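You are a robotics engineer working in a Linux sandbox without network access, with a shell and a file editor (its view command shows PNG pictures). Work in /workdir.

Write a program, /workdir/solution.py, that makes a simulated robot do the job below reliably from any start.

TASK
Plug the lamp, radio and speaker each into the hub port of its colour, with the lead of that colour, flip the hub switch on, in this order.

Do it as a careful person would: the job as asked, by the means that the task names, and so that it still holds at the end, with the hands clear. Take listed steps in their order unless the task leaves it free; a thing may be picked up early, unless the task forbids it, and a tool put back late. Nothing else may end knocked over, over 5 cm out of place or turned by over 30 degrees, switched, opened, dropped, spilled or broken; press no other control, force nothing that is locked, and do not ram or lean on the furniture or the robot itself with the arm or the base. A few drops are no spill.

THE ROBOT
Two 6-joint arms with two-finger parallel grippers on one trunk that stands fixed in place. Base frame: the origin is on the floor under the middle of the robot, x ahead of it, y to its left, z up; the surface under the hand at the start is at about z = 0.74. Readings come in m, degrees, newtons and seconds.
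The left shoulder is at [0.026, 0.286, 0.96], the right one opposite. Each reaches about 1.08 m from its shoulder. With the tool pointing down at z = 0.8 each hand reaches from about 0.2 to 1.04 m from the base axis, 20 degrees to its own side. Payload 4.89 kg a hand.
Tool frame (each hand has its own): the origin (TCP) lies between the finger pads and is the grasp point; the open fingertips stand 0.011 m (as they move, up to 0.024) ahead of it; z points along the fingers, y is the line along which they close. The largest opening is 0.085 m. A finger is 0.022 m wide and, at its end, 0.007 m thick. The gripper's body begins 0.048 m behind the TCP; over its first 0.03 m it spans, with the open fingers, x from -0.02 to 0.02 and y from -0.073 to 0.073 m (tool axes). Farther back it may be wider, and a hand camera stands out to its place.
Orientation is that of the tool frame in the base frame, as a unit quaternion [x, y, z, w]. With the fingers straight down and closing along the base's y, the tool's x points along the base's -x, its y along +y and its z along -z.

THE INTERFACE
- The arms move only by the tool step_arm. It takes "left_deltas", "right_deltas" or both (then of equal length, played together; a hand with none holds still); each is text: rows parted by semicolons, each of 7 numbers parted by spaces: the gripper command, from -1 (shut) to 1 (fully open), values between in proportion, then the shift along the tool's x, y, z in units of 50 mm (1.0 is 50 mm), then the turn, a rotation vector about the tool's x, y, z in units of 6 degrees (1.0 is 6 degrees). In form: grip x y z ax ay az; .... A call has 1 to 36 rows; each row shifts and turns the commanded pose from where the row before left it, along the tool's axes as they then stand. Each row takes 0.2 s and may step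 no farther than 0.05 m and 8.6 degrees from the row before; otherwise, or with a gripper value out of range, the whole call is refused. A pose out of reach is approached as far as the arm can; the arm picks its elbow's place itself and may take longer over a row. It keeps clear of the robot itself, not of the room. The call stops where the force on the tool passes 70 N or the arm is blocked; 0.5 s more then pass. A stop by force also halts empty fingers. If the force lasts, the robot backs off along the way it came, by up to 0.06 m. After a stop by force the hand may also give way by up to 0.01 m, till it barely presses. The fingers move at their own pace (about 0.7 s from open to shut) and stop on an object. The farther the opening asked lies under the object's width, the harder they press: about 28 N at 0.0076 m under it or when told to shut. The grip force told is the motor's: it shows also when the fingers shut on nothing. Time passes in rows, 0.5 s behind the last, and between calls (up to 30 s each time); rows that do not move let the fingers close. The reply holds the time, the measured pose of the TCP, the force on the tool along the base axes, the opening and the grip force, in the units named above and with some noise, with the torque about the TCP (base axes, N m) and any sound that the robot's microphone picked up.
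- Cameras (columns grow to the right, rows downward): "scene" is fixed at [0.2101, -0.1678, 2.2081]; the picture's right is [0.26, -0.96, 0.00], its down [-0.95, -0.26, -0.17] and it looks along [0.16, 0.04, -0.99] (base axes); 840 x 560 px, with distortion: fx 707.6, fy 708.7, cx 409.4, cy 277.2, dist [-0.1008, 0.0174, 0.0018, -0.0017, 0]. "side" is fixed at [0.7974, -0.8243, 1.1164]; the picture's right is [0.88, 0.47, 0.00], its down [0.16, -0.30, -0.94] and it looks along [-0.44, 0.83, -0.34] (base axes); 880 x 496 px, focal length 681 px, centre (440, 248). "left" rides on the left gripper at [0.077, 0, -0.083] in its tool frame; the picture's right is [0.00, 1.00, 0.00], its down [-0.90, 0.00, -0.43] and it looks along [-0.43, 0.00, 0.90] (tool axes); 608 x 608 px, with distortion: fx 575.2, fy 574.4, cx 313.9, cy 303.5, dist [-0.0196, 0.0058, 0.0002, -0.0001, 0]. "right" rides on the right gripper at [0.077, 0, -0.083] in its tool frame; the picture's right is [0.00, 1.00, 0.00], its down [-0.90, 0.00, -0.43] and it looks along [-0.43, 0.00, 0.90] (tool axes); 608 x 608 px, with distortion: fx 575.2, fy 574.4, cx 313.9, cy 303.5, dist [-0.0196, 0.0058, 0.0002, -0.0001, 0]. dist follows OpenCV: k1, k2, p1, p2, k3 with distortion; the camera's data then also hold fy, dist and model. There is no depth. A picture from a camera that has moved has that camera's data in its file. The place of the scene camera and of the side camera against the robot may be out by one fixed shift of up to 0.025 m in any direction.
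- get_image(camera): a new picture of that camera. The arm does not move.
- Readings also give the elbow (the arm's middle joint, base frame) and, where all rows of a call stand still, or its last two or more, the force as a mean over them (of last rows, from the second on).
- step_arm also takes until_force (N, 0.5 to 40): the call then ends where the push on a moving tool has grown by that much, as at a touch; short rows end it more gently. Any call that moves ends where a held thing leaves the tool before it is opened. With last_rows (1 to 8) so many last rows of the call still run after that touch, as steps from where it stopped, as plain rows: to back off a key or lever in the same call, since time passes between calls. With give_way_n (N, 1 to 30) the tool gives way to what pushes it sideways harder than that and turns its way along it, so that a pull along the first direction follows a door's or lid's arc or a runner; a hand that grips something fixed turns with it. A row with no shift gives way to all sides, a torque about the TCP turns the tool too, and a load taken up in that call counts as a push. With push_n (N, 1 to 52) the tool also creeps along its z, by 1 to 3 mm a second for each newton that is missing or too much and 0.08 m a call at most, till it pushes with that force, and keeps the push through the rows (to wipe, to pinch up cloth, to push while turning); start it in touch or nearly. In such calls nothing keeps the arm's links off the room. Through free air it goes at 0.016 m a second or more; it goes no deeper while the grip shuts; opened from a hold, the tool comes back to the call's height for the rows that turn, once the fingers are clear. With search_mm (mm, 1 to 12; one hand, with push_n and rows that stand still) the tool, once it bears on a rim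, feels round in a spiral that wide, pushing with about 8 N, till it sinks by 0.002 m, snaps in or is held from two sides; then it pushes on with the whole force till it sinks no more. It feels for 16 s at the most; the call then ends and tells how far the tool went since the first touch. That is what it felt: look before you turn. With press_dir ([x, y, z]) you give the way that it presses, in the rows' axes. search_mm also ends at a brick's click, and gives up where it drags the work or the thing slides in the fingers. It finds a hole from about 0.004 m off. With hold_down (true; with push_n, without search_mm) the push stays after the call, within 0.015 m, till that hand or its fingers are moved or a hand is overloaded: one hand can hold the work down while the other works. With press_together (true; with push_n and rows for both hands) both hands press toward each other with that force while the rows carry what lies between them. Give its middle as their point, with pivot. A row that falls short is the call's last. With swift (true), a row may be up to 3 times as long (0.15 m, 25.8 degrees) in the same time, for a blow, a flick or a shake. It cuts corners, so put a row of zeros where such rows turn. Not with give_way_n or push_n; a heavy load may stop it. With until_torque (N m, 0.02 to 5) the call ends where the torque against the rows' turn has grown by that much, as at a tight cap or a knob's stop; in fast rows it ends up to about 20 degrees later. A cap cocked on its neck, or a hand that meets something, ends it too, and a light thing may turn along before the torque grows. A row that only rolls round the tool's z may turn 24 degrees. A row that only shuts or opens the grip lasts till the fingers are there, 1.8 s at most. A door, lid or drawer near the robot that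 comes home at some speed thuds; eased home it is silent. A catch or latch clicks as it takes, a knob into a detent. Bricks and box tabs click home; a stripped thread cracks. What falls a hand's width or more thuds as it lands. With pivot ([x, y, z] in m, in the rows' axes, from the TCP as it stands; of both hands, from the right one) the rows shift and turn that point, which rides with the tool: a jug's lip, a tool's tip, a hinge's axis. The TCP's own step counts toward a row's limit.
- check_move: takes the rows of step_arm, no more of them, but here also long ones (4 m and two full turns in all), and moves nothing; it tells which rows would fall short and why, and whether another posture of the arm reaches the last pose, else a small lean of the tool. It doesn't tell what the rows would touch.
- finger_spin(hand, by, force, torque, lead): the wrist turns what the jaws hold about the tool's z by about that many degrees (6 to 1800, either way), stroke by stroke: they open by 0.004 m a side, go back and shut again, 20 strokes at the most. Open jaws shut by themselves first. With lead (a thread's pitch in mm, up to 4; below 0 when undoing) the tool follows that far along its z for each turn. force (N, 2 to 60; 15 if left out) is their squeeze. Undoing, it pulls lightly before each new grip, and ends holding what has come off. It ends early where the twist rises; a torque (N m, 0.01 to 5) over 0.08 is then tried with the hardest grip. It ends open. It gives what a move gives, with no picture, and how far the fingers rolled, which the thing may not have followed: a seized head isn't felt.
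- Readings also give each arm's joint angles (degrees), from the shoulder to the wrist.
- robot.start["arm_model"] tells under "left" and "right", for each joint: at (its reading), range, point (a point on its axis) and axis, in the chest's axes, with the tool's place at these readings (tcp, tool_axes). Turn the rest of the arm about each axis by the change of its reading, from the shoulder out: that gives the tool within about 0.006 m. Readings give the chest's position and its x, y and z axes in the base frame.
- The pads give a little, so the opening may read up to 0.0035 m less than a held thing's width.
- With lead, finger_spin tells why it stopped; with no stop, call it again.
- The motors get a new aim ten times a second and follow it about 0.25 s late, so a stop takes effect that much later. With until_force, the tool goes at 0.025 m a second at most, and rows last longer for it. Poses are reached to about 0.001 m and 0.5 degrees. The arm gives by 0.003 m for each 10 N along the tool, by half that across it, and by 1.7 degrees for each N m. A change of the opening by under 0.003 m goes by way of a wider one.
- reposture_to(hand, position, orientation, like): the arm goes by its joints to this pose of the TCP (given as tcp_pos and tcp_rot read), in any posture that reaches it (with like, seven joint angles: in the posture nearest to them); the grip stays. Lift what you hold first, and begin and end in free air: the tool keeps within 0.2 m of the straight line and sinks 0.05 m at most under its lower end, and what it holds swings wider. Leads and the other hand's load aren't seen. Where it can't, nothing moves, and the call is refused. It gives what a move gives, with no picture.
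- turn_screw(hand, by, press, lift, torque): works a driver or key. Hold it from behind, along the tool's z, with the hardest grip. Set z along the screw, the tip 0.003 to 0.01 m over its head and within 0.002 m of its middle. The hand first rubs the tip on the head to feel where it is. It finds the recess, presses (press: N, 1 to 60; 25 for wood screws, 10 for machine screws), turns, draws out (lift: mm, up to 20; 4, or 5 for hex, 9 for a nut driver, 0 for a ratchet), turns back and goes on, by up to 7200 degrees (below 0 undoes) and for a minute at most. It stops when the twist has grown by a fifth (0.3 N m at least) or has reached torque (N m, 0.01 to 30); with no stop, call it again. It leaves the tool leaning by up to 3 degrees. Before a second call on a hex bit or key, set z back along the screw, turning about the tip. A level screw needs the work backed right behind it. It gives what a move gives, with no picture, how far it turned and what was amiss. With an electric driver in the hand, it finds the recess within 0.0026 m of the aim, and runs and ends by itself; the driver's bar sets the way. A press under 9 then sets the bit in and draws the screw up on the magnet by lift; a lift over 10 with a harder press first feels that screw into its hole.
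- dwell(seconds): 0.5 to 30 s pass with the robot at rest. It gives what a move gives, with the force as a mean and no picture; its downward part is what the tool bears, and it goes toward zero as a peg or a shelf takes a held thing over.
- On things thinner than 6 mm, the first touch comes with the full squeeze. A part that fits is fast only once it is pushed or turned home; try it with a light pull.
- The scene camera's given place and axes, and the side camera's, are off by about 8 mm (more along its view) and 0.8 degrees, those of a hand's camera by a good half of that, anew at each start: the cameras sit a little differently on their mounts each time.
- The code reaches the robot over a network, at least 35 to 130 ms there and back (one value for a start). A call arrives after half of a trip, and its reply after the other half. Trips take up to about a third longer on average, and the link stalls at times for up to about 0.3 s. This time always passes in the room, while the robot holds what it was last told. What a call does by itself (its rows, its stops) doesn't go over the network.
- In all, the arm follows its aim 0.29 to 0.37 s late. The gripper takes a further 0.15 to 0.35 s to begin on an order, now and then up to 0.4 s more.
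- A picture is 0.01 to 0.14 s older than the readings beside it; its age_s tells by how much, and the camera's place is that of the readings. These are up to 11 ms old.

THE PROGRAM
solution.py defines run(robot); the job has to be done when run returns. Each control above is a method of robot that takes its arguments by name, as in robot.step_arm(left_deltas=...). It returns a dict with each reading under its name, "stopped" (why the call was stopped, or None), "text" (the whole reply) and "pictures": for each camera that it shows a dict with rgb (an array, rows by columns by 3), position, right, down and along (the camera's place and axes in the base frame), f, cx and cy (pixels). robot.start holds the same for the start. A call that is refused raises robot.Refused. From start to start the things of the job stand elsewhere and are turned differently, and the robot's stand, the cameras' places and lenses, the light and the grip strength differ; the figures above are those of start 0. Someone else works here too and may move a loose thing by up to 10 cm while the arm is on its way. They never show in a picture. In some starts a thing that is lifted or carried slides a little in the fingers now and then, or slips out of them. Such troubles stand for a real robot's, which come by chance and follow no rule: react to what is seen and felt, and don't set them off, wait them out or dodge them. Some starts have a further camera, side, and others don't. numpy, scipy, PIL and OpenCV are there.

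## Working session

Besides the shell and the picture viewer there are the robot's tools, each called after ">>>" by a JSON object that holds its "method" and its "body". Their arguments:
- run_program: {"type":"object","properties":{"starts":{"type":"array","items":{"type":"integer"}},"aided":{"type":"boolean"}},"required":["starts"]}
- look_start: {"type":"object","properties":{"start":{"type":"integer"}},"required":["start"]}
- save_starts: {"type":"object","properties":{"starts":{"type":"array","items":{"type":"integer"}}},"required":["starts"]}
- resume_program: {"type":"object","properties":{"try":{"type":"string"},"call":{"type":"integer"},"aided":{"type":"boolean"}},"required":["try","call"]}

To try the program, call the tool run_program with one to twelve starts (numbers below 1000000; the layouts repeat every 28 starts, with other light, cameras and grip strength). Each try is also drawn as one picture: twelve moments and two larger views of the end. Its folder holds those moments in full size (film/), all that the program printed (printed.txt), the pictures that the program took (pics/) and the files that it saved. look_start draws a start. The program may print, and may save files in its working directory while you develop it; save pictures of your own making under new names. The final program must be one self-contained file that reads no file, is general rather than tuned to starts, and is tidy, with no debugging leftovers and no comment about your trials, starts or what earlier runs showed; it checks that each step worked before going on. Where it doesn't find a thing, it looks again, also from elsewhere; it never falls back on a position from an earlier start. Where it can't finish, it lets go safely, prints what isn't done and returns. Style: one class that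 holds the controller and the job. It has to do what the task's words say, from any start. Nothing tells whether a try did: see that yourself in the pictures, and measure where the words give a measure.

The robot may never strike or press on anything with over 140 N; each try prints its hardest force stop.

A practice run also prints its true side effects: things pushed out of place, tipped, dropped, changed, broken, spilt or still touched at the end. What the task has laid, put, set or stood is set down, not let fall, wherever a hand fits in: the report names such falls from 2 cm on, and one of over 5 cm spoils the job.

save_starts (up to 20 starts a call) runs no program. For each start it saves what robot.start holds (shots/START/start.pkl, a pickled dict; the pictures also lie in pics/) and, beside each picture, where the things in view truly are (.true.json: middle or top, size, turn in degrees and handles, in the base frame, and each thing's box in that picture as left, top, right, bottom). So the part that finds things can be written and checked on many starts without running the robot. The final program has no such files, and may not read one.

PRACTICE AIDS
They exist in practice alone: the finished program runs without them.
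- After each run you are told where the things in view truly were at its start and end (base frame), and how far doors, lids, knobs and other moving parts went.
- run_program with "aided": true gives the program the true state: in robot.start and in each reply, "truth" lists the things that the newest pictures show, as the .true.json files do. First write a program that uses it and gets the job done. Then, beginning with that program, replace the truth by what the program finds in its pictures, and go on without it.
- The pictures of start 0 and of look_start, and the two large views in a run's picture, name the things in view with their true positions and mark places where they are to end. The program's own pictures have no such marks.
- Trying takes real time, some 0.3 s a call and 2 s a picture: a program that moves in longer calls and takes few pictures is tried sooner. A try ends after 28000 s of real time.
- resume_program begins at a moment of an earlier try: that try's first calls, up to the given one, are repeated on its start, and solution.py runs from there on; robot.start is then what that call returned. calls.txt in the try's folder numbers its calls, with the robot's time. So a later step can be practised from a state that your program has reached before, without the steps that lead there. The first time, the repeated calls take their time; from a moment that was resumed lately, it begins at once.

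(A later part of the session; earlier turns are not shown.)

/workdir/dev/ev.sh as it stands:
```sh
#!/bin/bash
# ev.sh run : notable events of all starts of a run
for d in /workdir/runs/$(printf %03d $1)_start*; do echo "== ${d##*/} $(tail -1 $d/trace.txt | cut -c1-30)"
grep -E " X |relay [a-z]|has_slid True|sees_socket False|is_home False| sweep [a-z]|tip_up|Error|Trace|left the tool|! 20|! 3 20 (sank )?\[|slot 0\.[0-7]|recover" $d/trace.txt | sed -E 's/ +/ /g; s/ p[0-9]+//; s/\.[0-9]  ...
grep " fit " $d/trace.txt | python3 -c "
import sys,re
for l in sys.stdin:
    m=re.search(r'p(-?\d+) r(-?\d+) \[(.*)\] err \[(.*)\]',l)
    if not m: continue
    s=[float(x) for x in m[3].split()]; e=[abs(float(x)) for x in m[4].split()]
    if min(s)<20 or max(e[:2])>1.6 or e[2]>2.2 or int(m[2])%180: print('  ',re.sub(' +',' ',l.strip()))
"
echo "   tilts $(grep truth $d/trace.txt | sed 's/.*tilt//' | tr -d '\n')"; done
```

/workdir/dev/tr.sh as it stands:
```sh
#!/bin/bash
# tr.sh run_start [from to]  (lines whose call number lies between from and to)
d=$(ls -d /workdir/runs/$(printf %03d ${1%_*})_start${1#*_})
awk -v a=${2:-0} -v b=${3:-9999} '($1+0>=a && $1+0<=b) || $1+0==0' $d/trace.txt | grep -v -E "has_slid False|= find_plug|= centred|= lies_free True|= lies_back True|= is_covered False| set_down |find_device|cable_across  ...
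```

>>> {"method": "run_program", "body": {"starts": [35,36,37,38,39,40,42,81], "aided": true}}

```text
start 35: the program ran to its end; ended at 619 s after 360 calls; force stops 0; side effects: none; picture: runs/029_start35/film.png
truly, at the start (base frame, m): short red lead middle [0.577, -0.08, 0.742]; red lead usb-a plug middle [0.585, 0.115, 0.744], turned 177.0 degrees; red lead usb-c plug middle [0.569, -0.272, 0.743], turned -2.0 degrees; short yellow lead middle [0.581, 0.052, 0.742]; yellow lead usb-a plug middle [0.552, 0.245, 0.744], turned -171.0 degrees; yellow lead usb-c plug middle [0.61, -0.138, 0.743], turned 9.0 degrees; short blue lead middle [0.456, -0.073, 0.742]; blue lead usb-a plug middle [0.399, 0.114, 0.744], turned -163.0 degrees; blue lead usb-c plug middle [0.512, -0.257, 0.743], turned 17.0 degrees; hub switch middle [0.645, -0.01, 0.772], turned to -12.0 degrees (shut -12.0, open 12.0); red lamp middle [0.714, 0.171, 0.77], turned -118.0 degrees; green cell middle [0.603, -0.36, 0.761], turned 90.0 degrees; green cell middle [0.648, -0.36, 0.761], turned -90.0 degrees; green cell middle [0.558, -0.36, 0.761], turned 90.0 degrees; green cell middle [0.513, -0.36, 0.761], turned -90.0 degrees; cell rest middle [0.58, -0.36, 0.75], turned -90.0 degrees
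truly, at the end (base frame, m): short red lead middle [0.646, 0.136, 0.793]; red lead usb-a plug middle [0.645, 0.11, 0.777], turned -91.0 degrees; red lead usb-c plug middle [0.717, 0.17, 0.807], turned 62.0 degrees; short yellow lead middle [0.691, -0.024, 0.788]; yellow lead usb-a plug middle [0.645, 0.07, 0.777], turned -90.0 degrees; yellow lead usb-c plug middle [0.772, -0.036, 0.799], turned 56.0 degrees; short blue lead middle [0.701, -0.07, 0.788]; blue lead usb-a plug middle [0.645, 0.03, 0.777], turned -90.0 degrees; blue lead usb-c plug middle [0.764, -0.129, 0.805], turned -102.0 degrees; hub switch middle [0.645, -0.01, 0.772], turned to 12.0 degrees (shut -12.0, open 12.0); green cell middle [0.513, -0.36, 0.761], turned -90.0 degrees; green cell middle [0.558, -0.36, 0.761], turned 90.0 degrees; battery case middle [0.545, -0.57, 0.751], turned -90.0 degrees; green cell middle [0.603, -0.36, 0.761], turned 90.0 degrees; cell rest middle [0.58, -0.36, 0.75], turned -90.0 degrees; green cell middle [0.648, -0.36, 0.761], turned -90.0 degrees
truly, parts that move: hub switch turns from -12 (shut) to 12 (open) degrees: -12 at the start, -12 to 12 on the way, 12 at the end
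yellow USB-C plug: a move was stopped: stopped in row 2 (right hand): the held thing left the tool; the commanded pose is now the measured one
blue USB-C plug: the fingers did not shut on it

start 36: the program ran to its end; ended at 1049 s after 584 calls; force stops 0; side effects: ch blue is still touched; picture: runs/029_start36/film.png
truly, at the start (base frame, m): short red lead middle [0.623, -0.042, 0.743]; red lead usb-a plug middle [0.621, 0.153, 0.744], turned -169.0 degrees; red lead usb-c plug middle [0.605, -0.233, 0.743], turned -7.0 degrees; short yellow lead middle [0.595, 0.086, 0.742]; yellow lead usb-a plug middle [0.566, 0.274, 0.744], turned -168.0 degrees; yellow lead usb-c plug middle [0.681, -0.074, 0.744], turned 35.0 degrees; short blue lead middle [0.66, 0.042, 0.742]; blue lead usb-a plug middle [0.649, 0.237, 0.744], turned -177.0 degrees; blue lead usb-c plug middle [0.667, -0.15, 0.743], turned -2.0 degrees; hub switch middle [0.695, 0.04, 0.772], turned to -12.0 degrees (shut -12.0, open 12.0); red lamp middle [0.753, 0.253, 0.77], turned -74.0 degrees; yellow radio middle [0.716, -0.06, 0.766], turned -90.0 degrees; green cell middle [0.653, -0.31, 0.761], turned 90.0 degrees; green cell middle [0.608, -0.31, 0.761], turned 90.0 degrees; green cell middle [0.698, -0.31, 0.761], turned -90.0 degrees; green cell middle [0.563, -0.31, 0.761], turned -90.0 degrees
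truly, at the end (base frame, m): short red lead middle [0.702, 0.193, 0.786]; red lead usb-a plug middle [0.695, 0.16, 0.777], turned -90.0 degrees; red lead usb-c plug middle [0.756, 0.254, 0.808], turned 108.0 degrees; short yellow lead middle [0.696, 0.002, 0.791]; yellow lead usb-a plug middle [0.695, 0.12, 0.777], turned -91.0 degrees; yellow lead usb-c plug middle [0.719, -0.06, 0.8], turned 91.0 degrees; short blue lead middle [0.419, 0.506, 0.967]; blue lead usb-a plug middle [0.436, 0.523, 0.937], turned -44.0 degrees; blue lead usb-c plug middle [0.418, 0.505, 0.835], turned -67.0 degrees; hub switch middle [0.695, 0.04, 0.772], turned to -12.0 degrees (shut -12.0, open 12.0); battery case middle [0.595, -0.52, 0.751], turned -90.0 degrees; green cell middle [0.563, -0.31, 0.761], turned -90.0 degrees; green cell middle [0.608, -0.31, 0.761], turned 90.0 degrees; cell rest middle [0.63, -0.31, 0.75], turned -90.0 degrees; green cell middle [0.653, -0.31, 0.761], turned 90.0 degrees; orange case lid middle [0.72, -0.52, 0.748], turned -90.0 degrees
truly, parts that move: hub switch turns from -12 (shut) to 12 (open) degrees: -12 at the start, -12 to -12 on the way, -12 at the end
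blue USB-A plug: the fingers did not shut on it
blue USB-C plug: the second hand did not shut on the plug's body
blue USB-C plug: the plug did not go in
blue USB-C plug: the plug has turned in the fingers
blue USB-C plug: the fingers did not shut on it
blue USB-C plug: the fingers did not shut on it
blue USB-C plug: the plug has turned in the fingers
blue USB-C plug: the lead has moved
blue USB-C plug: the lead has moved
blue USB-C plug: the lead has moved
blue USB-C plug: the lead has moved
giving up: the blue USB-C plug could not be plugged in
not done: the blue lead is not plugged into the speaker
not done: the hub is not switched on

start 37: the program ran to its end; ended at 556 s after 311 calls; force stops 0; side effects: none; picture: runs/029_start37/film.png
truly, at the start (base frame, m): short red lead middle [0.58, -0.002, 0.742]; red lead usb-a plug middle [0.532, 0.188, 0.744], turned -168.0 degrees; red lead usb-c plug middle [0.622, -0.189, 0.743], turned 12.0 degrees; short yellow lead middle [0.581, 0.077, 0.742]; yellow lead usb-a plug middle [0.53, 0.265, 0.744], turned -166.0 degrees; yellow lead usb-c plug middle [0.625, -0.11, 0.743], turned 9.0 degrees; short blue lead middle [0.547, 0.002, 0.743]; blue lead usb-a plug middle [0.59, 0.192, 0.744], turned 170.0 degrees; blue lead usb-c plug middle [0.509, -0.185, 0.743], turned -12.0 degrees; hub switch middle [0.645, 0.04, 0.772], turned to -12.0 degrees (shut -12.0, open 12.0); red lamp middle [0.68, 0.262, 0.77], turned -80.0 degrees; green cell middle [0.603, -0.31, 0.761], turned 90.0 degrees; green cell middle [0.558, -0.31, 0.761], turned 90.0 degrees; green cell middle [0.648, -0.31, 0.761], turned -90.0 degrees; green cell middle [0.513, -0.31, 0.761], turned -90.0 degrees; cell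 rest middle [0.58, -0.31, 0.75], turned -90.0 degrees
truly, at the end (base frame, m): short red lead middle [0.641, 0.202, 0.79]; red lead usb-a plug middle [0.645, 0.16, 0.777], turned -90.0 degrees; red lead usb-c plug middle [0.683, 0.263, 0.808], turned -79.0 degrees; short yellow lead middle [0.662, 0.016, 0.793]; yellow lead usb-a plug middle [0.645, 0.12, 0.777], turned -90.0 degrees; yellow lead usb-c plug middle [0.681, -0.019, 0.8], turned 77.0 degrees; short blue lead middle [0.693, -0.037, 0.798]; blue lead usb-a plug middle [0.645, 0.08, 0.777], turned -91.0 degrees; blue lead usb-c plug middle [0.77, -0.11, 0.806], turned -106.0 degrees; hub switch middle [0.645, 0.04, 0.772], turned to 12.0 degrees (shut -12.0, open 12.0); battery case middle [0.545, -0.52, 0.751], turned -90.0 degrees; green cell middle [0.513, -0.31, 0.761], turned -90.0 degrees; green cell middle [0.558, -0.31, 0.761], turned 90.0 degrees; green cell middle [0.603, -0.31, 0.761], turned 90.0 degrees; cell rest middle [0.58, -0.31, 0.75], turned -90.0 degrees; orange case lid middle [0.67, -0.52, 0.748], turned -90.0 degrees
truly, parts that move: hub switch turns from -12 (shut) to 12 (open) degrees: -12 at the start, -12 to 12 on the way, 12 at the end
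blue USB-A plug: the fingers did not shut on it

start 38: the program ran to its end; ended at 548 s after 305 calls; force stops 0; side effects: none; picture: runs/029_start38/film.png
truly, at the start (base frame, m): short red lead middle [0.527, -0.037, 0.742]; red lead usb-a plug middle [0.528, 0.159, 0.744], turned 180.0 degrees; red lead usb-c plug middle [0.526, -0.229, 0.743], turned 0.0 degrees; short yellow lead middle [0.564, 0.034, 0.742]; yellow lead usb-a plug middle [0.571, 0.23, 0.744], turned 178.0 degrees; yellow lead usb-c plug middle [0.556, -0.158, 0.743], turned -2.0 degrees; short blue lead middle [0.471, -0.034, 0.742]; blue lead usb-a plug middle [0.494, 0.16, 0.744], turned 173.0 degrees; blue lead usb-c plug middle [0.447, -0.225, 0.743], turned -7.0 degrees; hub switch middle [0.645, -0.01, 0.772], turned to -12.0 degrees (shut -12.0, open 12.0); yellow radio middle [0.636, -0.117, 0.766], turned -64.0 degrees; green cell middle [0.603, -0.36, 0.761], turned 90.0 degrees; green cell middle [0.648, -0.36, 0.761], turned -90.0 degrees; green cell middle [0.558, -0.36, 0.761], turned 90.0 degrees; cell rest middle [0.58, -0.36, 0.75], turned -90.0 degrees; green cell middle [0.513, -0.36, 0.761], turned -90.0 degrees
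truly, at the end (base frame, m): short red lead middle [0.655, 0.127, 0.782]; red lead usb-a plug middle [0.645, 0.11, 0.777], turned -91.0 degrees; red lead usb-c plug middle [0.718, 0.143, 0.807], turned 93.0 degrees; short yellow lead middle [0.627, -0.036, 0.79]; yellow lead usb-a plug middle [0.645, 0.07, 0.777], turned -90.0 degrees; yellow lead usb-c plug middle [0.638, -0.116, 0.799], turned -64.0 degrees; short blue lead middle [0.712, -0.049, 0.789]; blue lead usb-a plug middle [0.645, 0.03, 0.777], turned -91.0 degrees; blue lead usb-c plug middle [0.776, -0.082, 0.806], turned -83.0 degrees; hub switch middle [0.645, -0.01, 0.772], turned to 12.0 degrees (shut -12.0, open 12.0); green cell middle [0.513, -0.36, 0.761], turned -90.0 degrees; green cell middle [0.558, -0.36, 0.761], turned 90.0 degrees; battery case middle [0.545, -0.57, 0.751], turned -90.0 degrees; green cell middle [0.603, -0.36, 0.761], turned 90.0 degrees; cell rest middle [0.58, -0.36, 0.75], turned -90.0 degrees; green cell middle [0.648, -0.36, 0.761], turned -90.0 degrees
truly, parts that move: hub switch turns from -12 (shut) to 12 (open) degrees: -12 at the start, -12 to 12 on the way, 12 at the end

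start 39: the program ran to its end; ended at 563 s after 305 calls; force stops 0; side effects: none; picture: runs/029_start39/film.png
truly, at the start (base frame, m): short red lead middle [0.677, 0.006, 0.742]; red lead usb-a plug middle [0.709, 0.2, 0.744], turned 171.0 degrees; red lead usb-c plug middle [0.646, -0.183, 0.743], turned -9.0 degrees; short yellow lead middle [0.651, 0.136, 0.742]; yellow lead usb-a plug middle [0.662, 0.332, 0.744], turned 177.0 degrees; yellow lead usb-c plug middle [0.64, -0.056, 0.743], turned -3.0 degrees; short blue lead middle [0.567, 0.103, 0.742]; blue lead usb-a plug middle [0.6, 0.296, 0.744], turned 170.0 degrees; blue lead usb-c plug middle [0.534, -0.086, 0.743], turned -10.0 degrees; hub switch middle [0.745, 0.09, 0.772], turned to -12.0 degrees (shut -12.0, open 12.0); green cell middle [0.613, -0.26, 0.761], turned -90.0 degrees; green cell middle [0.658, -0.26, 0.761], turned 90.0 degrees; green cell middle [0.703, -0.26, 0.761], turned 90.0 degrees; cell rest middle [0.68, -0.26, 0.75], turned -90.0 degrees; red lamp middle [0.734, 0.324, 0.77], turned -110.0 degrees; green cell middle [0.748, -0.26, 0.761], turned -90.0 degrees
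truly, at the end (base frame, m): short red lead middle [0.709, 0.258, 0.784]; red lead usb-a plug middle [0.745, 0.21, 0.777], turned -89.0 degrees; red lead usb-c plug middle [0.737, 0.322, 0.807], turned -109.0 degrees; short yellow lead middle [0.792, 0.096, 0.796]; yellow lead usb-a plug middle [0.745, 0.17, 0.777], turned -90.0 degrees; yellow lead usb-c plug middle [0.86, 0.088, 0.799], turned -110.0 degrees; short blue lead middle [0.784, 0.033, 0.793]; blue lead usb-a plug middle [0.745, 0.13, 0.777], turned -90.0 degrees; blue lead usb-c plug middle [0.848, -0.004, 0.805], turned -112.0 degrees; hub switch middle [0.745, 0.09, 0.772], turned to 12.0 degrees (shut -12.0, open 12.0); battery case middle [0.645, -0.47, 0.751], turned -90.0 degrees; green cell middle [0.613, -0.26, 0.761], turned -90.0 degrees; green cell middle [0.658, -0.26, 0.761], turned 90.0 degrees; red lamp middle [0.734, 0.324, 0.77], turned -110.0 degrees; cell rest middle [0.68, -0.26, 0.75], turned -90.0 degrees
truly, parts that move: hub switch turns from -12 (shut) to 12 (open) degrees: -12 at the start, -12 to 12 on the way, 12 at the end

start 40: the program ran to its end; ended at 679 s after 370 calls; force stops 0; side effects: none; picture: runs/029_start40/film.png
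truly, at the start (base frame, m): short red lead middle [0.646, -0.039, 0.742]; red lead usb-a plug middle [0.641, 0.157, 0.746], turned -179.0 degrees; red lead usb-c plug middle [0.65, -0.231, 0.743], turned 1.0 degrees; short yellow lead middle [0.632, 0.089, 0.742]; yellow lead usb-a plug middle [0.67, 0.281, 0.744], turned 169.0 degrees; yellow lead usb-c plug middle [0.594, -0.099, 0.743], turned -11.0 degrees; short blue lead middle [0.509, 0.045, 0.742]; blue lead usb-a plug middle [0.539, 0.239, 0.744], turned 171.0 degrees; blue lead usb-c plug middle [0.479, -0.144, 0.743], turned -9.0 degrees; hub switch middle [0.695, 0.04, 0.772], turned to -12.0 degrees (shut -12.0, open 12.0); green cell middle [0.563, -0.31, 0.761], turned -90.0 degrees; green cell middle [0.608, -0.31, 0.761], turned 90.0 degrees; green cell middle [0.653, -0.31, 0.761], turned 90.0 degrees; blue speaker middle [0.728, -0.147, 0.769], turned -66.0 degrees; cell rest middle [0.63, -0.31, 0.75], turned -90.0 degrees; green cell middle [0.698, -0.31, 0.761], turned -90.0 degrees
truly, at the end (base frame, m): short red lead middle [0.707, 0.178, 0.781]; red lead usb-a plug middle [0.695, 0.16, 0.777], turned -90.0 degrees; red lead usb-c plug middle [0.774, 0.191, 0.808], turned 99.0 degrees; short yellow lead middle [0.689, 0.016, 0.784]; yellow lead usb-a plug middle [0.695, 0.12, 0.777], turned -90.0 degrees; yellow lead usb-c plug middle [0.721, -0.058, 0.8], turned -72.0 degrees; short blue lead middle [0.7, -0.042, 0.792]; blue lead usb-a plug middle [0.695, 0.08, 0.777], turned -90.0 degrees; blue lead usb-c plug middle [0.728, -0.147, 0.806], turned -66.0 degrees; hub switch middle [0.695, 0.04, 0.772], turned to 12.0 degrees (shut -12.0, open 12.0); battery case middle [0.595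, -0.52, 0.751], turned -90.0 degrees; green cell middle [0.563, -0.31, 0.761], turned -90.0 degrees; green cell middle [0.608, -0.31, 0.761], turned 90.0 degrees; cell rest middle [0.63, -0.31, 0.75], turned -90.0 degrees; green cell middle [0.653, -0.31, 0.761], turned 90.0 degrees; orange case lid middle [0.72, -0.52, 0.748], turned -90.0 degrees
truly, parts that move: hub switch turns from -12 (shut) to 12 (open) degrees: -12 at the start, -12 to 12 on the way, 12 at the end
yellow lead: a move was stopped: stopped in row 9 (left hand): the held thing left the tool; the commanded pose is now the measured one
blue USB-A plug: the plug has turned in the fingers

start 42: the program ran to its end; ended at 619 s after 323 calls; force stops 0; side effects: none; picture: runs/029_start42/film.png
truly, at the start (base frame, m): short red lead middle [0.568, -0.004, 0.742]; red lead usb-a plug middle [0.529, 0.187, 0.744], turned -169.0 degrees; red lead usb-c plug middle [0.603, -0.193, 0.743], turned 11.0 degrees; short yellow lead middle [0.543, -0.109, 0.742]; yellow lead usb-a plug middle [0.502, 0.079, 0.744], turned -151.0 degrees; yellow lead usb-c plug middle [0.553, -0.3, 0.743], turned 2.0 degrees; short blue lead middle [0.443, -0.074, 0.742]; blue lead usb-a plug middle [0.406, 0.118, 0.744], turned -169.0 degrees; blue lead usb-c plug middle [0.481, -0.262, 0.743], turned 11.0 degrees; hub switch middle [0.645, -0.06, 0.772], turned to -12.0 degrees (shut -12.0, open 12.0); red lamp middle [0.721, 0.078, 0.77], turned -59.0 degrees; green cell middle [0.603, -0.41, 0.761], turned 90.0 degrees; green cell middle [0.558, -0.41, 0.761], turned 90.0 degrees; green cell middle [0.648, -0.41, 0.761], turned -90.0 degrees; green cell middle [0.513, -0.41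, 0.761], turned -90.0 degrees; blue speaker middle [0.742, -0.221, 0.769], turned -66.0 degrees
truly, at the end (base frame, m): short red lead middle [0.649, 0.052, 0.796]; red lead usb-a plug middle [0.645, 0.06, 0.777], turned -91.0 degrees; red lead usb-c plug middle [0.723, 0.08, 0.807], turned 120.0 degrees; short yellow lead middle [0.675, -0.077, 0.792]; yellow lead usb-a plug middle [0.645, 0.02, 0.777], turned -91.0 degrees; yellow lead usb-c plug middle [0.744, -0.116, 0.8], turned -124.0 degrees; short blue lead middle [0.678, -0.124, 0.797]; blue lead usb-a plug middle [0.645, -0.02, 0.777], turned -92.0 degrees; blue lead usb-c plug middle [0.742, -0.221, 0.806], turned 115.0 degrees; hub switch middle [0.645, -0.06, 0.772], turned to 12.0 degrees (shut -12.0, open 12.0); green cell middle [0.513, -0.41, 0.761], turned -90.0 degrees; green cell middle [0.558, -0.41, 0.761], turned 90.0 degrees; green cell middle [0.603, -0.41, 0.761], turned 90.0 degrees; cell rest middle [0.58, -0.41, 0.75], turned -90.0 degrees; battery case middle [0.545, -0.62, 0.751], turned -90.0 degrees; green cell middle [0.648, -0.41, 0.761], turned -90.0 degrees
truly, parts that move: hub switch turns from -12 (shut) to 12 (open) degrees: -12 at the start, -12 to 12 on the way, 12 at the end
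blue USB-C plug: a move was stopped: stopped in row 1 (left hand): the held thing left the tool; the commanded pose is now the measured one

start 81: the program ran to its end; ended at 681 s after 362 calls; force stops 0; side effects: ch yellow is still touched; picture: runs/029_start81/film.png
truly, at the start (base frame, m): short red lead middle [0.682, -0.038, 0.742]; red lead usb-a plug middle [0.664, 0.156, 0.744], turned -175.0 degrees; red lead usb-c plug middle [0.7, -0.23, 0.743], turned 5.0 degrees; short yellow lead middle [0.749, 0.006, 0.742]; yellow lead usb-a plug middle [0.76, 0.202, 0.744], turned 177.0 degrees; yellow lead usb-c plug middle [0.738, -0.185, 0.743], turned -3.0 degrees; short blue lead middle [0.622, 0.042, 0.742]; blue lead usb-a plug middle [0.643, 0.237, 0.744], turned 174.0 degrees; blue lead usb-c plug middle [0.602, -0.149, 0.743], turned -6.0 degrees; hub switch middle [0.795, 0.04, 0.772], turned to -12.0 degrees (shut -12.0, open 12.0); green cell middle [0.663, -0.31, 0.761], turned -90.0 degrees; green cell middle [0.708, -0.31, 0.761], turned 90.0 degrees; cell rest middle [0.73, -0.31, 0.75], turned -90.0 degrees; green cell middle [0.753, -0.31, 0.761], turned 90.0 degrees; green cell middle [0.798, -0.31, 0.761], turned -90.0 degrees; red lamp middle [0.864, 0.216, 0.77], turned -118.0 degrees
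truly, at the end (base frame, m): short red lead middle [0.819, 0.155, 0.793]; red lead usb-a plug middle [0.795, 0.16, 0.777], turned -90.0 degrees; red lead usb-c plug middle [0.867, 0.215, 0.808], turned 62.0 degrees; short yellow lead middle [0.431, -0.412, 0.971]; yellow lead usb-a plug middle [0.441, -0.413, 0.879], turned -33.0 degrees; yellow lead usb-c plug middle [0.423, -0.43, 0.864], turned -132.0 degrees; short blue lead middle [0.518, 0.043, 0.742]; blue lead usb-a plug middle [0.521, 0.238, 0.744], turned 180.0 degrees; blue lead usb-c plug middle [0.513, -0.149, 0.743], turned -2.0 degrees; hub switch middle [0.795, 0.04, 0.772], turned to -12.0 degrees (shut -12.0, open 12.0); green cell middle [0.663, -0.31, 0.761], turned -90.0 degrees; battery case middle [0.695, -0.52, 0.751], turned -90.0 degrees; green cell middle [0.708, -0.31, 0.761], turned 90.0 degrees
truly, parts that move: hub switch turns from -12 (shut) to 12 (open) degrees: -12 at the start, -12 to -12 on the way, -12 at the end
yellow USB-C plug: the plug is not where it was
yellow USB-C plug: the plug is not where it was
yellow USB-C plug: the plug is not where it was
yellow USB-C plug: the plug is not where it was
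yellow USB-C plug: the plug is not where it was
yellow USB-C plug: the plug is out of reach
yellow USB-C plug: the lead has moved
giving up: the yellow USB-C plug could not be plugged in
not done: the yellow lead is not plugged into the radio
not done: the blue lead is not plugged into the hub
not done: the blue lead is not plugged into the speaker
not done: the hub is not switched on
```

```bash
cd /workdir; dev/ev.sh 29
```

```text
== 029_start35 360 619.1 p82 real 1063 s
26 46 relay blue;46 95 relay red;63 138 relay yellow;209 379 ! 2 (right hand): the held thing left the tool;209 379 X hand_over a move was stopped: stopped in row 2 (right hand): the held ;209 379 recover;305 531 X pick the fingers did not shut on it;305 531 recover;359 615 recover;
   tilts  1 2 1 1 -0 2
== 029_start36 584 1048.8 p136 real 1833 s
26 46 relay blue;45 93 relay red;65 144 relay yellow;189 362 sweep right -1;251 468 X pick the fingers did not shut on it;251 468 recover;295 558 sweep right 1;359 661 X hand_over the second hand did not shut on the plug's body;359 661 recover;393 721 X insert the plug did not go in;393 721 recover;402 737 relay blue;439 789 X hand_over the plug has turned in the fingers;439 789 recover;461 829 X pick the fingers did not shut on it;461 829 recover;464 835 relay blue;496 881 X pick the fingers did not shut on it;496 881 recover;519 915 X hand_over the plug has turned in the fingers;519 915 recover;529 935 relay blue;535 945 X centred the lead has moved;535 945 recover;542 958 relay blue;544 963 X centred the lead has moved;544 963 recover;551 975 relay blue;553 981 X centred the lead has moved;553 981 recover;554 984 relay blue;560 996 X centred the lead has moved;560 996 recover;567 1011 relay blue;581 1041 recover;
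   tilts  1 2 -0 -0 2 -0 -0 1 1
== 029_start37 311 555.9 p76 real 983 s
26 46 relay blue;44 98 relay yellow;223 411 X pick the fingers did not shut on it;223 411 recover;310 552 recover;
   116 226.4 p30 fit [-7.2 18.6] p90 r-90 [123. 70.] err [ 0.2 -0.2 0.7]
   125 239.6 p32 fit [-6.7 30.9] p-1 r-90 [60. 64.] err [-0. -0.5 0.4]
   tilts  1 -0 -0 3 1 4
== 029_start38 305 548.4 p74 real 923 s
28 51 relay blue;46 98 relay yellow;304 544 recover;
   tilts  1 1 -1 1 -0 3
== 029_start39 305 562.6 p77 real 983 s
26 44 relay blue;42 88 relay yellow;60 135 relay red;304 558 recover;
   tilts  -0 3 1 -0 1 4
== 029_start40 370 679.2 p85 real 1196 s
26 45 relay blue;45 95 relay yellow;53 115 ! 9 (left hand): the held thing left the tool;53 115 X set_down a move was stopped: stopped in row 9 (left hand): the held thi;53 115 recover;62 131 relay red;82 181 relay yellow;207 404 sweep right -1;270 506 X hand_over the plug has turned in the fingers;270 506 recover;275 527 ! 3 2 (left hand): the held thing left the tool;369 675 recover;
   270 506.6 p65 fit [-19.4 22. ] p138 r0 [-13. 276.] err [ 8.7 -0.6 5. ]
   tilts  1 2 1 -0 3 -0 3
== 029_start42 323 618.8 p78 real 1080 s
26 46 relay blue;45 103 relay yellow;167 333 sweep right -1;243 465 sweep right -1;268 507 ! 1 (left hand): the held thing left the tool;268 507 X hand_over a move was stopped: stopped in row 1 (left hand): the held t;268 507 recover;322 615 recover;
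   115 237.4 p30 fit [-8.2 18.5] p90 r-90 [105. 65.] err [0.9 0.3 1.1]
   123 249.8 p32 fit [-7.3 32. ] p-1 r-90 [69. 91.] err [-0.7 -0.1 0.4]
   194 380.1 p49 fit [-8. 19.] p90 r-90 [94. 67.] err [ 0.7 -0.6 0.2]
   202 392.0 p51 fit [-7.8 31. ] p0 r-90 [86. 80.] err [ 0.2 -0.1 0.5]
   tilts  -0 2 1 1 -0 -0 1 1
== 029_start81 362 680.5 p97 real 1108 s
36 63 = sees_socket False;36 63 tip_up;62 112 = sees_socket False;62 112 tip_up;79 149 relay blue;97 194 relay yellow;141 285 = has_slid True;237 451 X attempt the plug is not where it was;237 451 recover;244 465 X attempt the plug is not where it was;244 465 recover;245 468 relay yellow;268 503 X attempt the plug is not where it was;268 503 recover;273 515 X attempt the plug is not where it was;273 515 recover;274 519 relay yellow;295 550 X attempt the plug is not where it was;295 550 recover;300 561 relay yellow;321 596 relay yellow;351 650 X attempt the plug is out of reach;351 650 recover;358 666 relay yellow;360 675 X centred the lead has moved;360 675 recover;361 678 recover;
   tilts  3 -0 4 0
```

```bash
cd /workdir && X='lies_free|lies_back|sort_le|unsettled' dev/tr.sh 29_36 240 584 | cut -c1-110
```

```text
242 454.5 p58 attempt blue A
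242 454.5 p58 piv [A <419.9 242.7 743.3 z88/-1.2 x17> 0.9883]
244 459.1 p59 piv [A <419.9 243.9 743.3 z90/-1.6 x119> 0.9747]
244 459.1 p59 pick left
251 468.8 p60 shut left 15.7
251 468.8 p60 X pick the
251 468.8 p60 recover
254 475.1 p60 attempt blue A
256 477.5 p61 piv [A <420.2 243.6 743.3 z89/-1.1 x13> 0.9809]
258 481.8 p62 piv [A <420.0 243.8 743.5 z89/-0.6 x82> 0.9568]
258 481.8 p62 pick left
267 493.3 p63 shut left 12.1
272 500.7 p65 fit [-11.5 20.6] p81 r0 [220. 324.] err [-0.8 -0.3 0.3]
277 508.6 p65 shut right 15.7
282 515.0 p67 fit [-7.2 32.3] p1 r0 [ 80. 344.] err [ 0.8 0.4 -0.1]
283 519.8 p67 aim right -1
285 521.7 p68 truth [ 0.7 0.6 -0.4] tilt -0
287 540.9 p68 ! 3 20 [-0.0025, 0.0013, -0.0028] [1.0, 1.0, 8.0]
292 547.9 p70 fit [-6.2 31.3] p3 r0 [ 74. 328.] err [ 0.5 0.4 -0.3]
293 552.5 p70 aim right 1
295 558.4 p71 truth [0.5 0.3 0.1] tilt -0
295 558.4 p71 = cable_across [0.798, -0.602, 0.0]
295 558.4 p71 sweep right 1 [0.798, -0.602, 0.0]
298 564.0 p72 truth [0.1 0.4 0.1] tilt 1
303 579.2 p72 ! 3 20 sank [-0.0002, 0.0019, -0.0013] [-0.0, 0.0, 2.0]
308 590.0 p74 fit [-6.3 30.2] p4 r0 [ 61. 337.] err [ 0.5 0.7 -0.4]
309 594.5 p74 aim right -1
311 596.5 p75 truth [-0.1 0.6 -0.5] tilt 1
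315 603.8 p75 ! 3 20 sank heard: snap [-0.0008, 0.0002, -0.0068] [0.0, 0.0, 3.0]
318 608.7 p75 attempt blue C
320 610.9 p76 piv [C <474.5 -53.3 742.5 z-126/0.0 x-34> 0.9965]
322 614.6 p77 piv [C <475.8 -53.7 742.4 z-126/-0.2 x-157> 0.9945]
322 614.6 p77 pick right
329 624.1 p78 shut right 8.7
334 631.5 p80 fit [-11.4 20.1] p90 r0 [151. 114.] err [ 0.2 -0.6 0.8]
340 640.2 p80 shut left 12.0
344 642.7 p82 fit [-11.2 20.1] p89 r0 [149. 113.] err [ 0.1 -0.5 0.9]
348 648.4 p82 shut left 11.9
352 651.1 p84 fit [-11.2 20.1] p89 r0 [152. 112.] err [ 0. -0.6 1. ]
357 658.5 p84 shut left 12.0
359 661.4 p84 recover
360 665.1 p84 lay C 0.000 0.000 [-0.214 -0.244]
364 671.9 p84 ! 3 touch [-0.0, -0.0, 0.0]
369 680.9 p84 attempt blue C
371 683.9 p85 piv [C <487.7 -115.2 742.5 z-125/-0.0 x-39> 0.9818]
373 687.1 p86 piv [C <488.9 -116.3 742.3 z-125/0.3 x96> 0.9944]
373 687.1 p86 pick right
379 696.5 p87 shut right 8.5
384 703.9 p89 fit [-12.3 21.8] p76 r0 [145. 84.] err [ 0.1 -0.3 ]
387 710.0 p89 shut left 10.6
392 716.6 p91 fit [-8.9 32.6] p-4 r0 [146. 37.] err [ 0.2 0.4 -0.6]
393 721.2 p91 recover
393 721.2 p91 lay C 0.000 0.000 [-0.194 -0.224]
402 737.4 p91 relay blue
404 740.6 p92 piv [C <488.0 -117.0 742.5 z-145/-0.1 x-71> 0.8337]
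406 743.6 p93 piv [C <488.2 -117.2 742.5 z-159/0.2 x76> 0.9306]
412 753.0 p94 shut right 10.9
412 753.0 p94 lay C 0.000 0.020 [-0.206 -0.236]
418 761.8 p94 attempt blue C
422 766.2 p96 piv [C <483.8 -119.4 742.5 z-145/-0.1 x153> 0.8253]
424 768.7 p97 piv [C <484.4 -118.7 742.5 z-159/0.2 x80> 0.9215]
426 771.4 p98 piv [C <486.4 -119.0 742.5 z-141/0.2 x95> 0.9280]
426 771.4 p98 pick right
434 782.1 p99 shut right 8.5
439 789.8 p101 fit [-12. 16.6] p45 r0 [ 76. 147.] err [-0.1 -0.2 1.2]
439 789.8 p101 recover
440 794.5 p101 lay C 0.000 0.000 [-0.214 -0.244]
449 810.1 p101 attempt blue C
451 814.0 p102 piv [C <486.8 -116.8 742.4 z-139/-0.1 x138> 0.7837]
453 817.7 p103 piv [C <487.1 -115.8 742.5 z-157/0.1 x101> 0.9062]
455 820.4 p104 piv [C <488.8 -115.7 742.5 z-137/0.1 x132> 0.9276]
455 820.4 p104 pick right
461 829.3 p105 shut right 10.8
461 829.3 p105 X pick the
461 829.3 p105 recover
464 835.3 p105 relay blue
466 839.3 p106 piv [C <673.1 20.1 774.9 z-148/1.2 x-58> 0.8380]
468 842.2 p107 piv [C <487.2 -115.8 742.5 z-156/0.0 x110> 0.9061]
475 852.6 p108 shut right 11.7
475 852.6 p108 lay C 0.000 0.020 [-0.206 -0.236]
481 861.1 p108 attempt blue C
483 863.5 p109 piv [C <703.7 47.3 774.7 z-114/-0.1 x-24> 0.7935]
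485 866.3 p110 piv [C <482.1 -120.4 742.5 z-154/0.0 x109> 0.8786]
487 869.3 p111 piv [C <485.0 -120.1 742.5 z-131/0.1 x139> 0.9010]
487 869.3 p111 pick right
496 881.4 p112 shut right 10.9
496 881.4 p112 X pick the
496 881.4 p112 recover
499 887.2 p112 attempt blue C
501 890.3 p113 piv [C <480.5 -121.8 742.5 z-134/-0.0 x138> 0.7320]
503 892.8 p114 piv [C <482.8 -120.1 742.5 z-154/0.2 x61> 0.8696]
505 896.0 p115 piv [C <484.8 -120.2 742.5 z-132/0.1 x137> 0.9006]
505 896.0 p115 pick right
514 907.9 p116 shut right 8.4
519 915.3 p118 fit [-14. 18.1] p30 r0 [126. 151.] err [ 0.4 -0.6 0.8]
519 915.3 p118 recover
520 919.8 p118 lay C 0.000 0.000 [-0.216 -0.246]
524 926.6 p118 ! 3 touch [0.0, -0.0, 0.0]
529 935.4 p118 relay blue
531 938.6 p119 piv None
533 941.3 p120 piv [C <487.8 -118.6 742.5 z-162/0.2 x80> 0.8361]
535 945.8 p121 X centred the lead has moved
535 945.8 p121 recover
536 949.0 p121 attempt blue C
538 952.0 p122 piv None
540 955.1 p123 piv [C <487.8 -117.4 744.9 z-163/0.3 x-73> 0.8029]
542 958.5 p124 piv [C <490.3 -118.3 742.5 z-134/0.1 x135> 0.8603]
542 958.5 p124 relay blue
542 958.5 p124 piv None
542 958.5 p124 piv [C <487.8 -117.4 744.9 z-163/0.3 x-73> 0.8029]
544 963.1 p125 X centred the lead has moved
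544 963.1 p125 recover
545 966.3 p125 attempt blue C
547 969.3 p126 piv [C <705.2 46.1 774.8 z-113/0.1 x-23> 0.8070]
549 972.4 p127 piv [C <487.6 -117.6 742.5 z-162/0.3 x57> 0.8398]
551 975.7 p128 piv [C <490.4 -118.0 742.4 z-132/-0.3 x140> 0.8625]
551 975.7 p128 relay blue
551 975.7 p128 piv [C <705.2 46.1 774.8 z-113/0.1 x-23> 0.8070]
551 975.7 p128 piv [C <487.6 -117.6 742.5 z-162/0.3 x57> 0.8398]
553 981.2 p129 X centred the lead has moved
553 981.2 p129 recover
554 984.5 p129 relay blue
556 987.5 p130 piv [C <672.6 18.4 774.9 z-146/1.3 x-56> 0.8092]
558 991.4 p131 piv [C <487.6 -117.9 742.5 z-163/0.3 x63> 0.8342]
560 996.5 p132 X centred the lead has moved
560 996.5 p132 recover
561 999.8 p132 attempt blue C
563 1003.8 p133 piv [C <668.7 18.8 774.8 z-152/0.3 x-62> 0.8245]
565 1007.6 p134 piv [C <488.4 -118.2 742.5 z-162/0.2 x78> 0.7974]
567 1011.1 p135 piv None
567 1011.1 p135 relay blue
567 1011.1 p135 piv [C <668.7 18.8 774.8 z-152/0.3 x-62> 0.8245]
567 1011.1 p135 piv [C <488.4 -118.2 742.5 z-162/0.2 x78> 0.7974]
575 1028.9 p136 shut left 1.5
575 1028.9 p136 lay C 0.041 0.061 [-0.176 -0.208]
577 1035.3 p136 ! heard: pop [-1.0, 1.0, -1.0]
581 1041.3 p136 recover
584 1048.8 p136 real 1833 s
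```

```bash
cd /workdir && wc -l src/*.py && cat src/p0_head.py && cat src/p1_geometry.py
```

```text
   67 src/p0_head.py
  185 src/p1_geometry.py
  145 src/p2_pictures.py
   80 src/p3_hub.py
  279 src/p4_plugs.py
   80 src/p5_devices.py
 1066 src/p6_job.py
 1902 total
"""Plug the lamp, the radio and the speaker into a USB hub, then switch the hub on."""
from functools import lru_cache
from itertools import product
from types import SimpleNamespace

import cv2
import numpy as np
from scipy.interpolate import interp1d
from scipy.ndimage import binary_fill_holes, gaussian_filter1d
from scipy.optimize import least_squares
from scipy.spatial.distance import cdist
from scipy.spatial.transform import Rotation, Slerp

UP = np.array([0.0, 0.0, 1.0])
COMPASS = np.array([[np.cos(a), np.sin(a)] for a in np.linspace(0, 2 * np.pi, 48, endpoint=False)])
HANDS = ("left", "right")
MAX_OPENING = 0.085
HAND_BOXES = [((-0.020, -0.040, -0.100), (0.020, 0.040, -0.048)),
              ((-0.060, -0.040, -0.160), (0.045, 0.040, -0.080)),
              ((0.058, -0.020, -0.125), (0.105, 0.020, -0.072))]

COLOURS = {"red": SimpleNamespace(hue=1, spread=13, saturation=0.42, mix=(1.0, -0.8, -0.2)),
           "yellow": SimpleNamespace(hue=47, spread=9, saturation=0.5, mix=(0.4, 0.6, -1.0)),
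           "blue": SimpleNamespace(hue=220, spread=15, saturation=0.42, mix=(-0.8, -0.2, 1.0))}

# The hub's frame lies on its top, in the middle port; y runs toward the red port.
PORTS = {"red": 0.04, "yellow": 0.0, "blue": -0.04}
PATCH = (0.00885, 0.01285)
HUB_HEIGHT = 0.030
SWITCH = -0.080
ROCKER = ((-0.0136, -0.0081, 0.001), (0.0136, 0.0081, 0.0053))
ROCKER_TILT = np.radians(12)
HUB_BOXES = [((-0.025, -0.104, -0.03), (0.025, 0.064, 0.0)),
             ((-0.013, -0.128, -0.03), (0.013, 0.088, -0.023)),
             ((0.024, -0.090, -0.03), (0.054, -0.070, -0.010)),
             ((-0.014, SWITCH - 0.009, 0.0), (0.014, SWITCH + 0.009, 0.008))]

# A plug's frame lies in the front face of its body; z runs toward its tip, y across its width.
# `felt` is the thickness and the width of its body and of its shell between the pads.
PLUGS = {"A": SimpleNamespace(body=(0.0080, 0.0152, 0.0180), shell=(0.0045, 0.0120, 0.0115), relief=0.0024,
                              felt=((0.0079, 0.0157), (0.0045, 0.0120))),
         "C": SimpleNamespace(body=(0.0060, 0.0107, 0.0155), shell=(0.0025, 0.0080, 0.0068), relief=0.0021,
                              felt=((0.0060, 0.0109), (0.0026, 0.0084)))}
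ROUNDING = 0.0018
CABLE_RADIUS = 0.00175

# A device's frame lies in the socket on its top; y runs along the socket.
DEVICES = {"red": SimpleNamespace(name="lamp", height=0.060),
           "yellow": SimpleNamespace(name="radio", height=0.052),
           "blue": SimpleNamespace(name="speaker", height=0.058)}
SOCKET_RIM = (0.0039, 0.0069)
DEVICE_HALF = (0.030, 0.029)

# In the hub's frame: where to look from high above, and where the leads are laid out side by side.
OVERVIEWS = [(-0.09, 0.09), (-0.09, -0.15), (0.09, 0.09), (0.09, -0.17), (-0.23, 0.08), (-0.23, -0.15), (-0.07, -0.32)]
LANES = {"red": -0.125, "yellow": -0.2, "blue": -0.275}
LANE_ENDS = {"A": 0.12, "C": -0.265}
LEAD_LENGTH = 0.385
# The way of a hand that lays a hanging lead down: how far before and above its end, in lengths of the lead.
LAYING_ARC = [(1.06, 1.18), (1.03, 1.0), (0.63, 0.82), (0.3, 0.55), (0.1, 0.25)]

# Where a hand that has passed a plug on goes to look at it, in its tool frame.
WATCHING = (-0.04, 0.0, -0.12)
PARKED = {"left": (0.42, 0.46, 1.05), "right": (0.42, -0.46, 1.05)}
OTHER = {"left": "right", "right": "left"}


# ---------------------------------------------------------------- geometry

def unit(v):
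    v = np.asarray(v, float)
    return v / np.linalg.norm(v)


def turn(axis, by):
    """Rotation matrix about a unit axis."""
    x, y, z = axis
    k = np.array([[0, -z, y], [z, 0, -x], [-y, x, 0]])
    return np.eye(3) + np.sin(by) * k + (1 - np.cos(by)) * k @ k


def angle(u, v, axis):
    """Signed angle from u to v about a unit axis."""
    return np.arctan2(np.cross(u, v) @ axis, u @ v - (u @ axis) * (v @ axis))


def heading(degrees):
    return np.array([np.cos(np.radians(degrees)), np.sin(np.radians(degrees)), 0.0])


def bearing(v):
    return np.degrees(np.arctan2(v[1], v[0]))


def frame(origin, z, x):
    """4 x 4 pose with this z axis and its x axis as near to x as may be."""
    z = unit(z)
    x = unit(x - z * (np.asarray(x) @ z))
    pose = np.eye(4)
    pose[:3] = np.stack([x, np.cross(z, x), z, origin], 1)
    return pose


def motion(shift=(0, 0, 0), rotvec=(0, 0, 0)):
    pose = np.eye(4)
    pose[:3, :3] = cv2.Rodrigues(np.array(rotvec, float))[0]
    pose[:3, 3] = shift
    return pose


def rotvec_of(pose):
    return Rotation.from_matrix(pose[:3, :3]).as_rotvec()


def inverse(pose):
    return np.linalg.inv(pose)


def place(pose, points):
    return np.asarray(points, float) @ pose[:3, :3].T + pose[:3, 3]


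def shifted(pose, by):
    return motion(by) @ pose


def raised(pose, by):
    return shifted(pose, UP * by)


def apart(a, b):
    """Distance in m and angle in degrees between two poses."""
    between = inverse(a) @ b
    return np.linalg.norm(between[:3, 3]), np.degrees(np.linalg.norm(rotvec_of(between)))


def pointing_down(origin, side, lean=0.0):
    """Tool pose with the camera toward the bearing `side` and the fingers leaning that way."""
    h, a = heading(side), np.radians(lean)
    return frame(origin, h * np.sin(a) - UP * np.cos(a), h * np.cos(a) + UP * np.sin(a))


def box_corners(low, high):
    return np.array(list(product(*zip(low, high))), float)


# ---------------------------------------------------------------- arm and gripper

def arm_from_model(model, chest, chest_axes):
    """The six joints of an arm in the base frame."""
    keep = [i for i, a in enumerate(model["axis"]) if np.linalg.norm(a) > 0.5]
    axes, tool = np.array(chest_axes), np.array(model["tool_axes"]) @ np.array(chest_axes)
    point = np.array(model["point"])[keep] @ axes + chest
    axis = np.array([unit(a) for a in np.array(model["axis"])[keep] @ axes])
    tool = frame(np.array(model["tcp"]) @ axes + chest, tool[2], tool[0])
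    wrist = point[5] + axis[5] * ((point[4] - point[5]) @ axis[5])
    return SimpleNamespace(
        keep=keep, at=np.radians(model["at"])[keep], limits=np.radians(model["range"])[keep], point=point, axis=axis,
        tool=tool, wrist=wrist, hand_length=(tool[:3, 3] - wrist) @ tool[:3, 2])


def forward(arm, joints):
    pose = np.eye(4)
    for point, axis, change in zip(arm.point, arm.axis, joints - arm.at):
        link = motion(rotvec=axis * change)
        link[:3, 3] = point - link[:3, :3] @ point
        pose = pose @ link
    return pose @ arm.tool


def solve_arm(arm, pose, margin=4.0):
    """Joint angles for a tool pose in the arm's starting posture, or None."""
    p, a, n = arm.point, arm.axis, arm.axis[1]
    wrist = pose[:3, 3] - pose[:3, 2] * arm.hand_length - p[0]
    offset = (arm.wrist - p[0]) @ n
    if np.hypot(*wrist[:2]) < abs(offset) + 0.1:
        return None

    def swing(v):
        return np.arctan2(v[1], v[0]) - np.arcsin(offset / np.hypot(*v[:2]))

    def flat(v):
        return v - n * (v @ n)

    d1 = (swing(wrist) - swing(arm.wrist - p[0])) * np.sign(a[0][2])
    back = turn(a[0], -d1)
    wrist, rot = back @ wrist + p[0], back @ pose[:3, :3]
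    across = np.cross(n, rot[:, 2])
    if np.linalg.norm(across) < 0.25:
        return None
    fifth = unit(across) * np.sign(np.cross(n, arm.tool[:3, 2]) @ a[4])
    goal = flat(wrist - fifth * ((arm.wrist - p[3]) @ a[4]) - p[1])
    upper, fore = flat(p[2] - p[1]), flat(p[3] - p[2])
    cosine = (goal @ goal - upper @ upper - fore @ fore) / (2 * np.linalg.norm(upper) * np.linalg.norm(fore))
    if abs(cosine) >= np.cos(np.radians(4 * margin)):
        return None
    bend = angle(upper, fore, n)
    d3 = np.sign(bend) * np.arccos(cosine) - bend
    d2 = angle(upper + turn(n, d3) @ fore, goal, n)
    pitch = angle(a[4], fifth, n)
    rot = turn(n, -pitch) @ rot
    d5 = angle(arm.tool[:3, 2], rot[:, 2], a[4])
    d6 = angle(arm.tool[:3, 0], turn(a[4], -d5) @ rot[:, 0], a[5])
    joints = arm.at + [d1, d2, d3 * np.sign(a[2] @ n), (pitch - d2 - d3) * np.sign(a[3] @ n), d5, d6]
    middle = arm.limits.mean(1)
    joints = middle + (joints - middle + np.pi) % (2 * np.pi) - np.pi
    room = np.minimum(joints - arm.limits[:, 0], arm.limits[:, 1] - joints)
    return joints if room.min() >= np.radians(margin) else None


def fingertip(opening):
    """How far the fingertips stand ahead of the TCP; they swing on links."""
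    link = 0.0573
    return 0.0243 - link + np.sqrt(link ** 2 - (opening / 2 - 0.005) ** 2)


def finger_boxes(opening):
    """Pads, their backs and the links of both fingers, as (low, high) in the tool frame."""
    half, tip = opening / 2, fingertip(opening)
    parts = [(0.011, 0.0, 0.007, 0.0375, 0.0), (0.008, 0.007, 0.0135, 0.0375, 0.005),
             (0.019, 0.0, 0.016, 0.060, 0.034), (0.014, 0.016, 0.033, 0.060, 0.040),
             (0.014, 0.020, 0.045, 0.080, 0.056), (0.014, 0.030, 0.057, 0.100, 0.072)]
    boxes = []
    for (wide, inner, outer, rear, front), sign in product(parts, (-1, 1)):
        ys = sorted((sign * (half + inner), sign * min(half + outer, 0.075)))
        boxes.append(((-wide, ys[0], tip - rear), (wide, ys[1], tip - front)))
    return boxes


@lru_cache(maxsize=None)
def hand_parts(millimetres):
    """For each part of the gripper, its camera and the wrist, points all over it in the tool frame."""
    parts = []
    for low, high in finger_boxes(millimetres / 1000) + HAND_BOXES:
        spacing = 0.004 if high[2] > 0 else 0.009
        grid = [np.linspace(a, b, int((b - a) / spacing) + 2) for a, b in zip(low, high)]
        block = np.stack(np.meshgrid(*grid), -1).reshape(-1, 3)
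        parts.append(block[np.any(np.isclose(block, low) | np.isclose(block, high), axis=1)])
    return parts


def hand_points(opening):
    return np.vstack(hand_parts(round(opening * 1000)))


def row_text(start, end, opening):
    """One row of step_arm."""
    step = inverse(start) @ end
    numbers = [2 * opening / MAX_OPENING - 1, *step[:3, 3] / 0.05, *np.degrees(rotvec_of(step)) / 6]
    return " ".join(f"{number:.5f}" for number in numbers)
```

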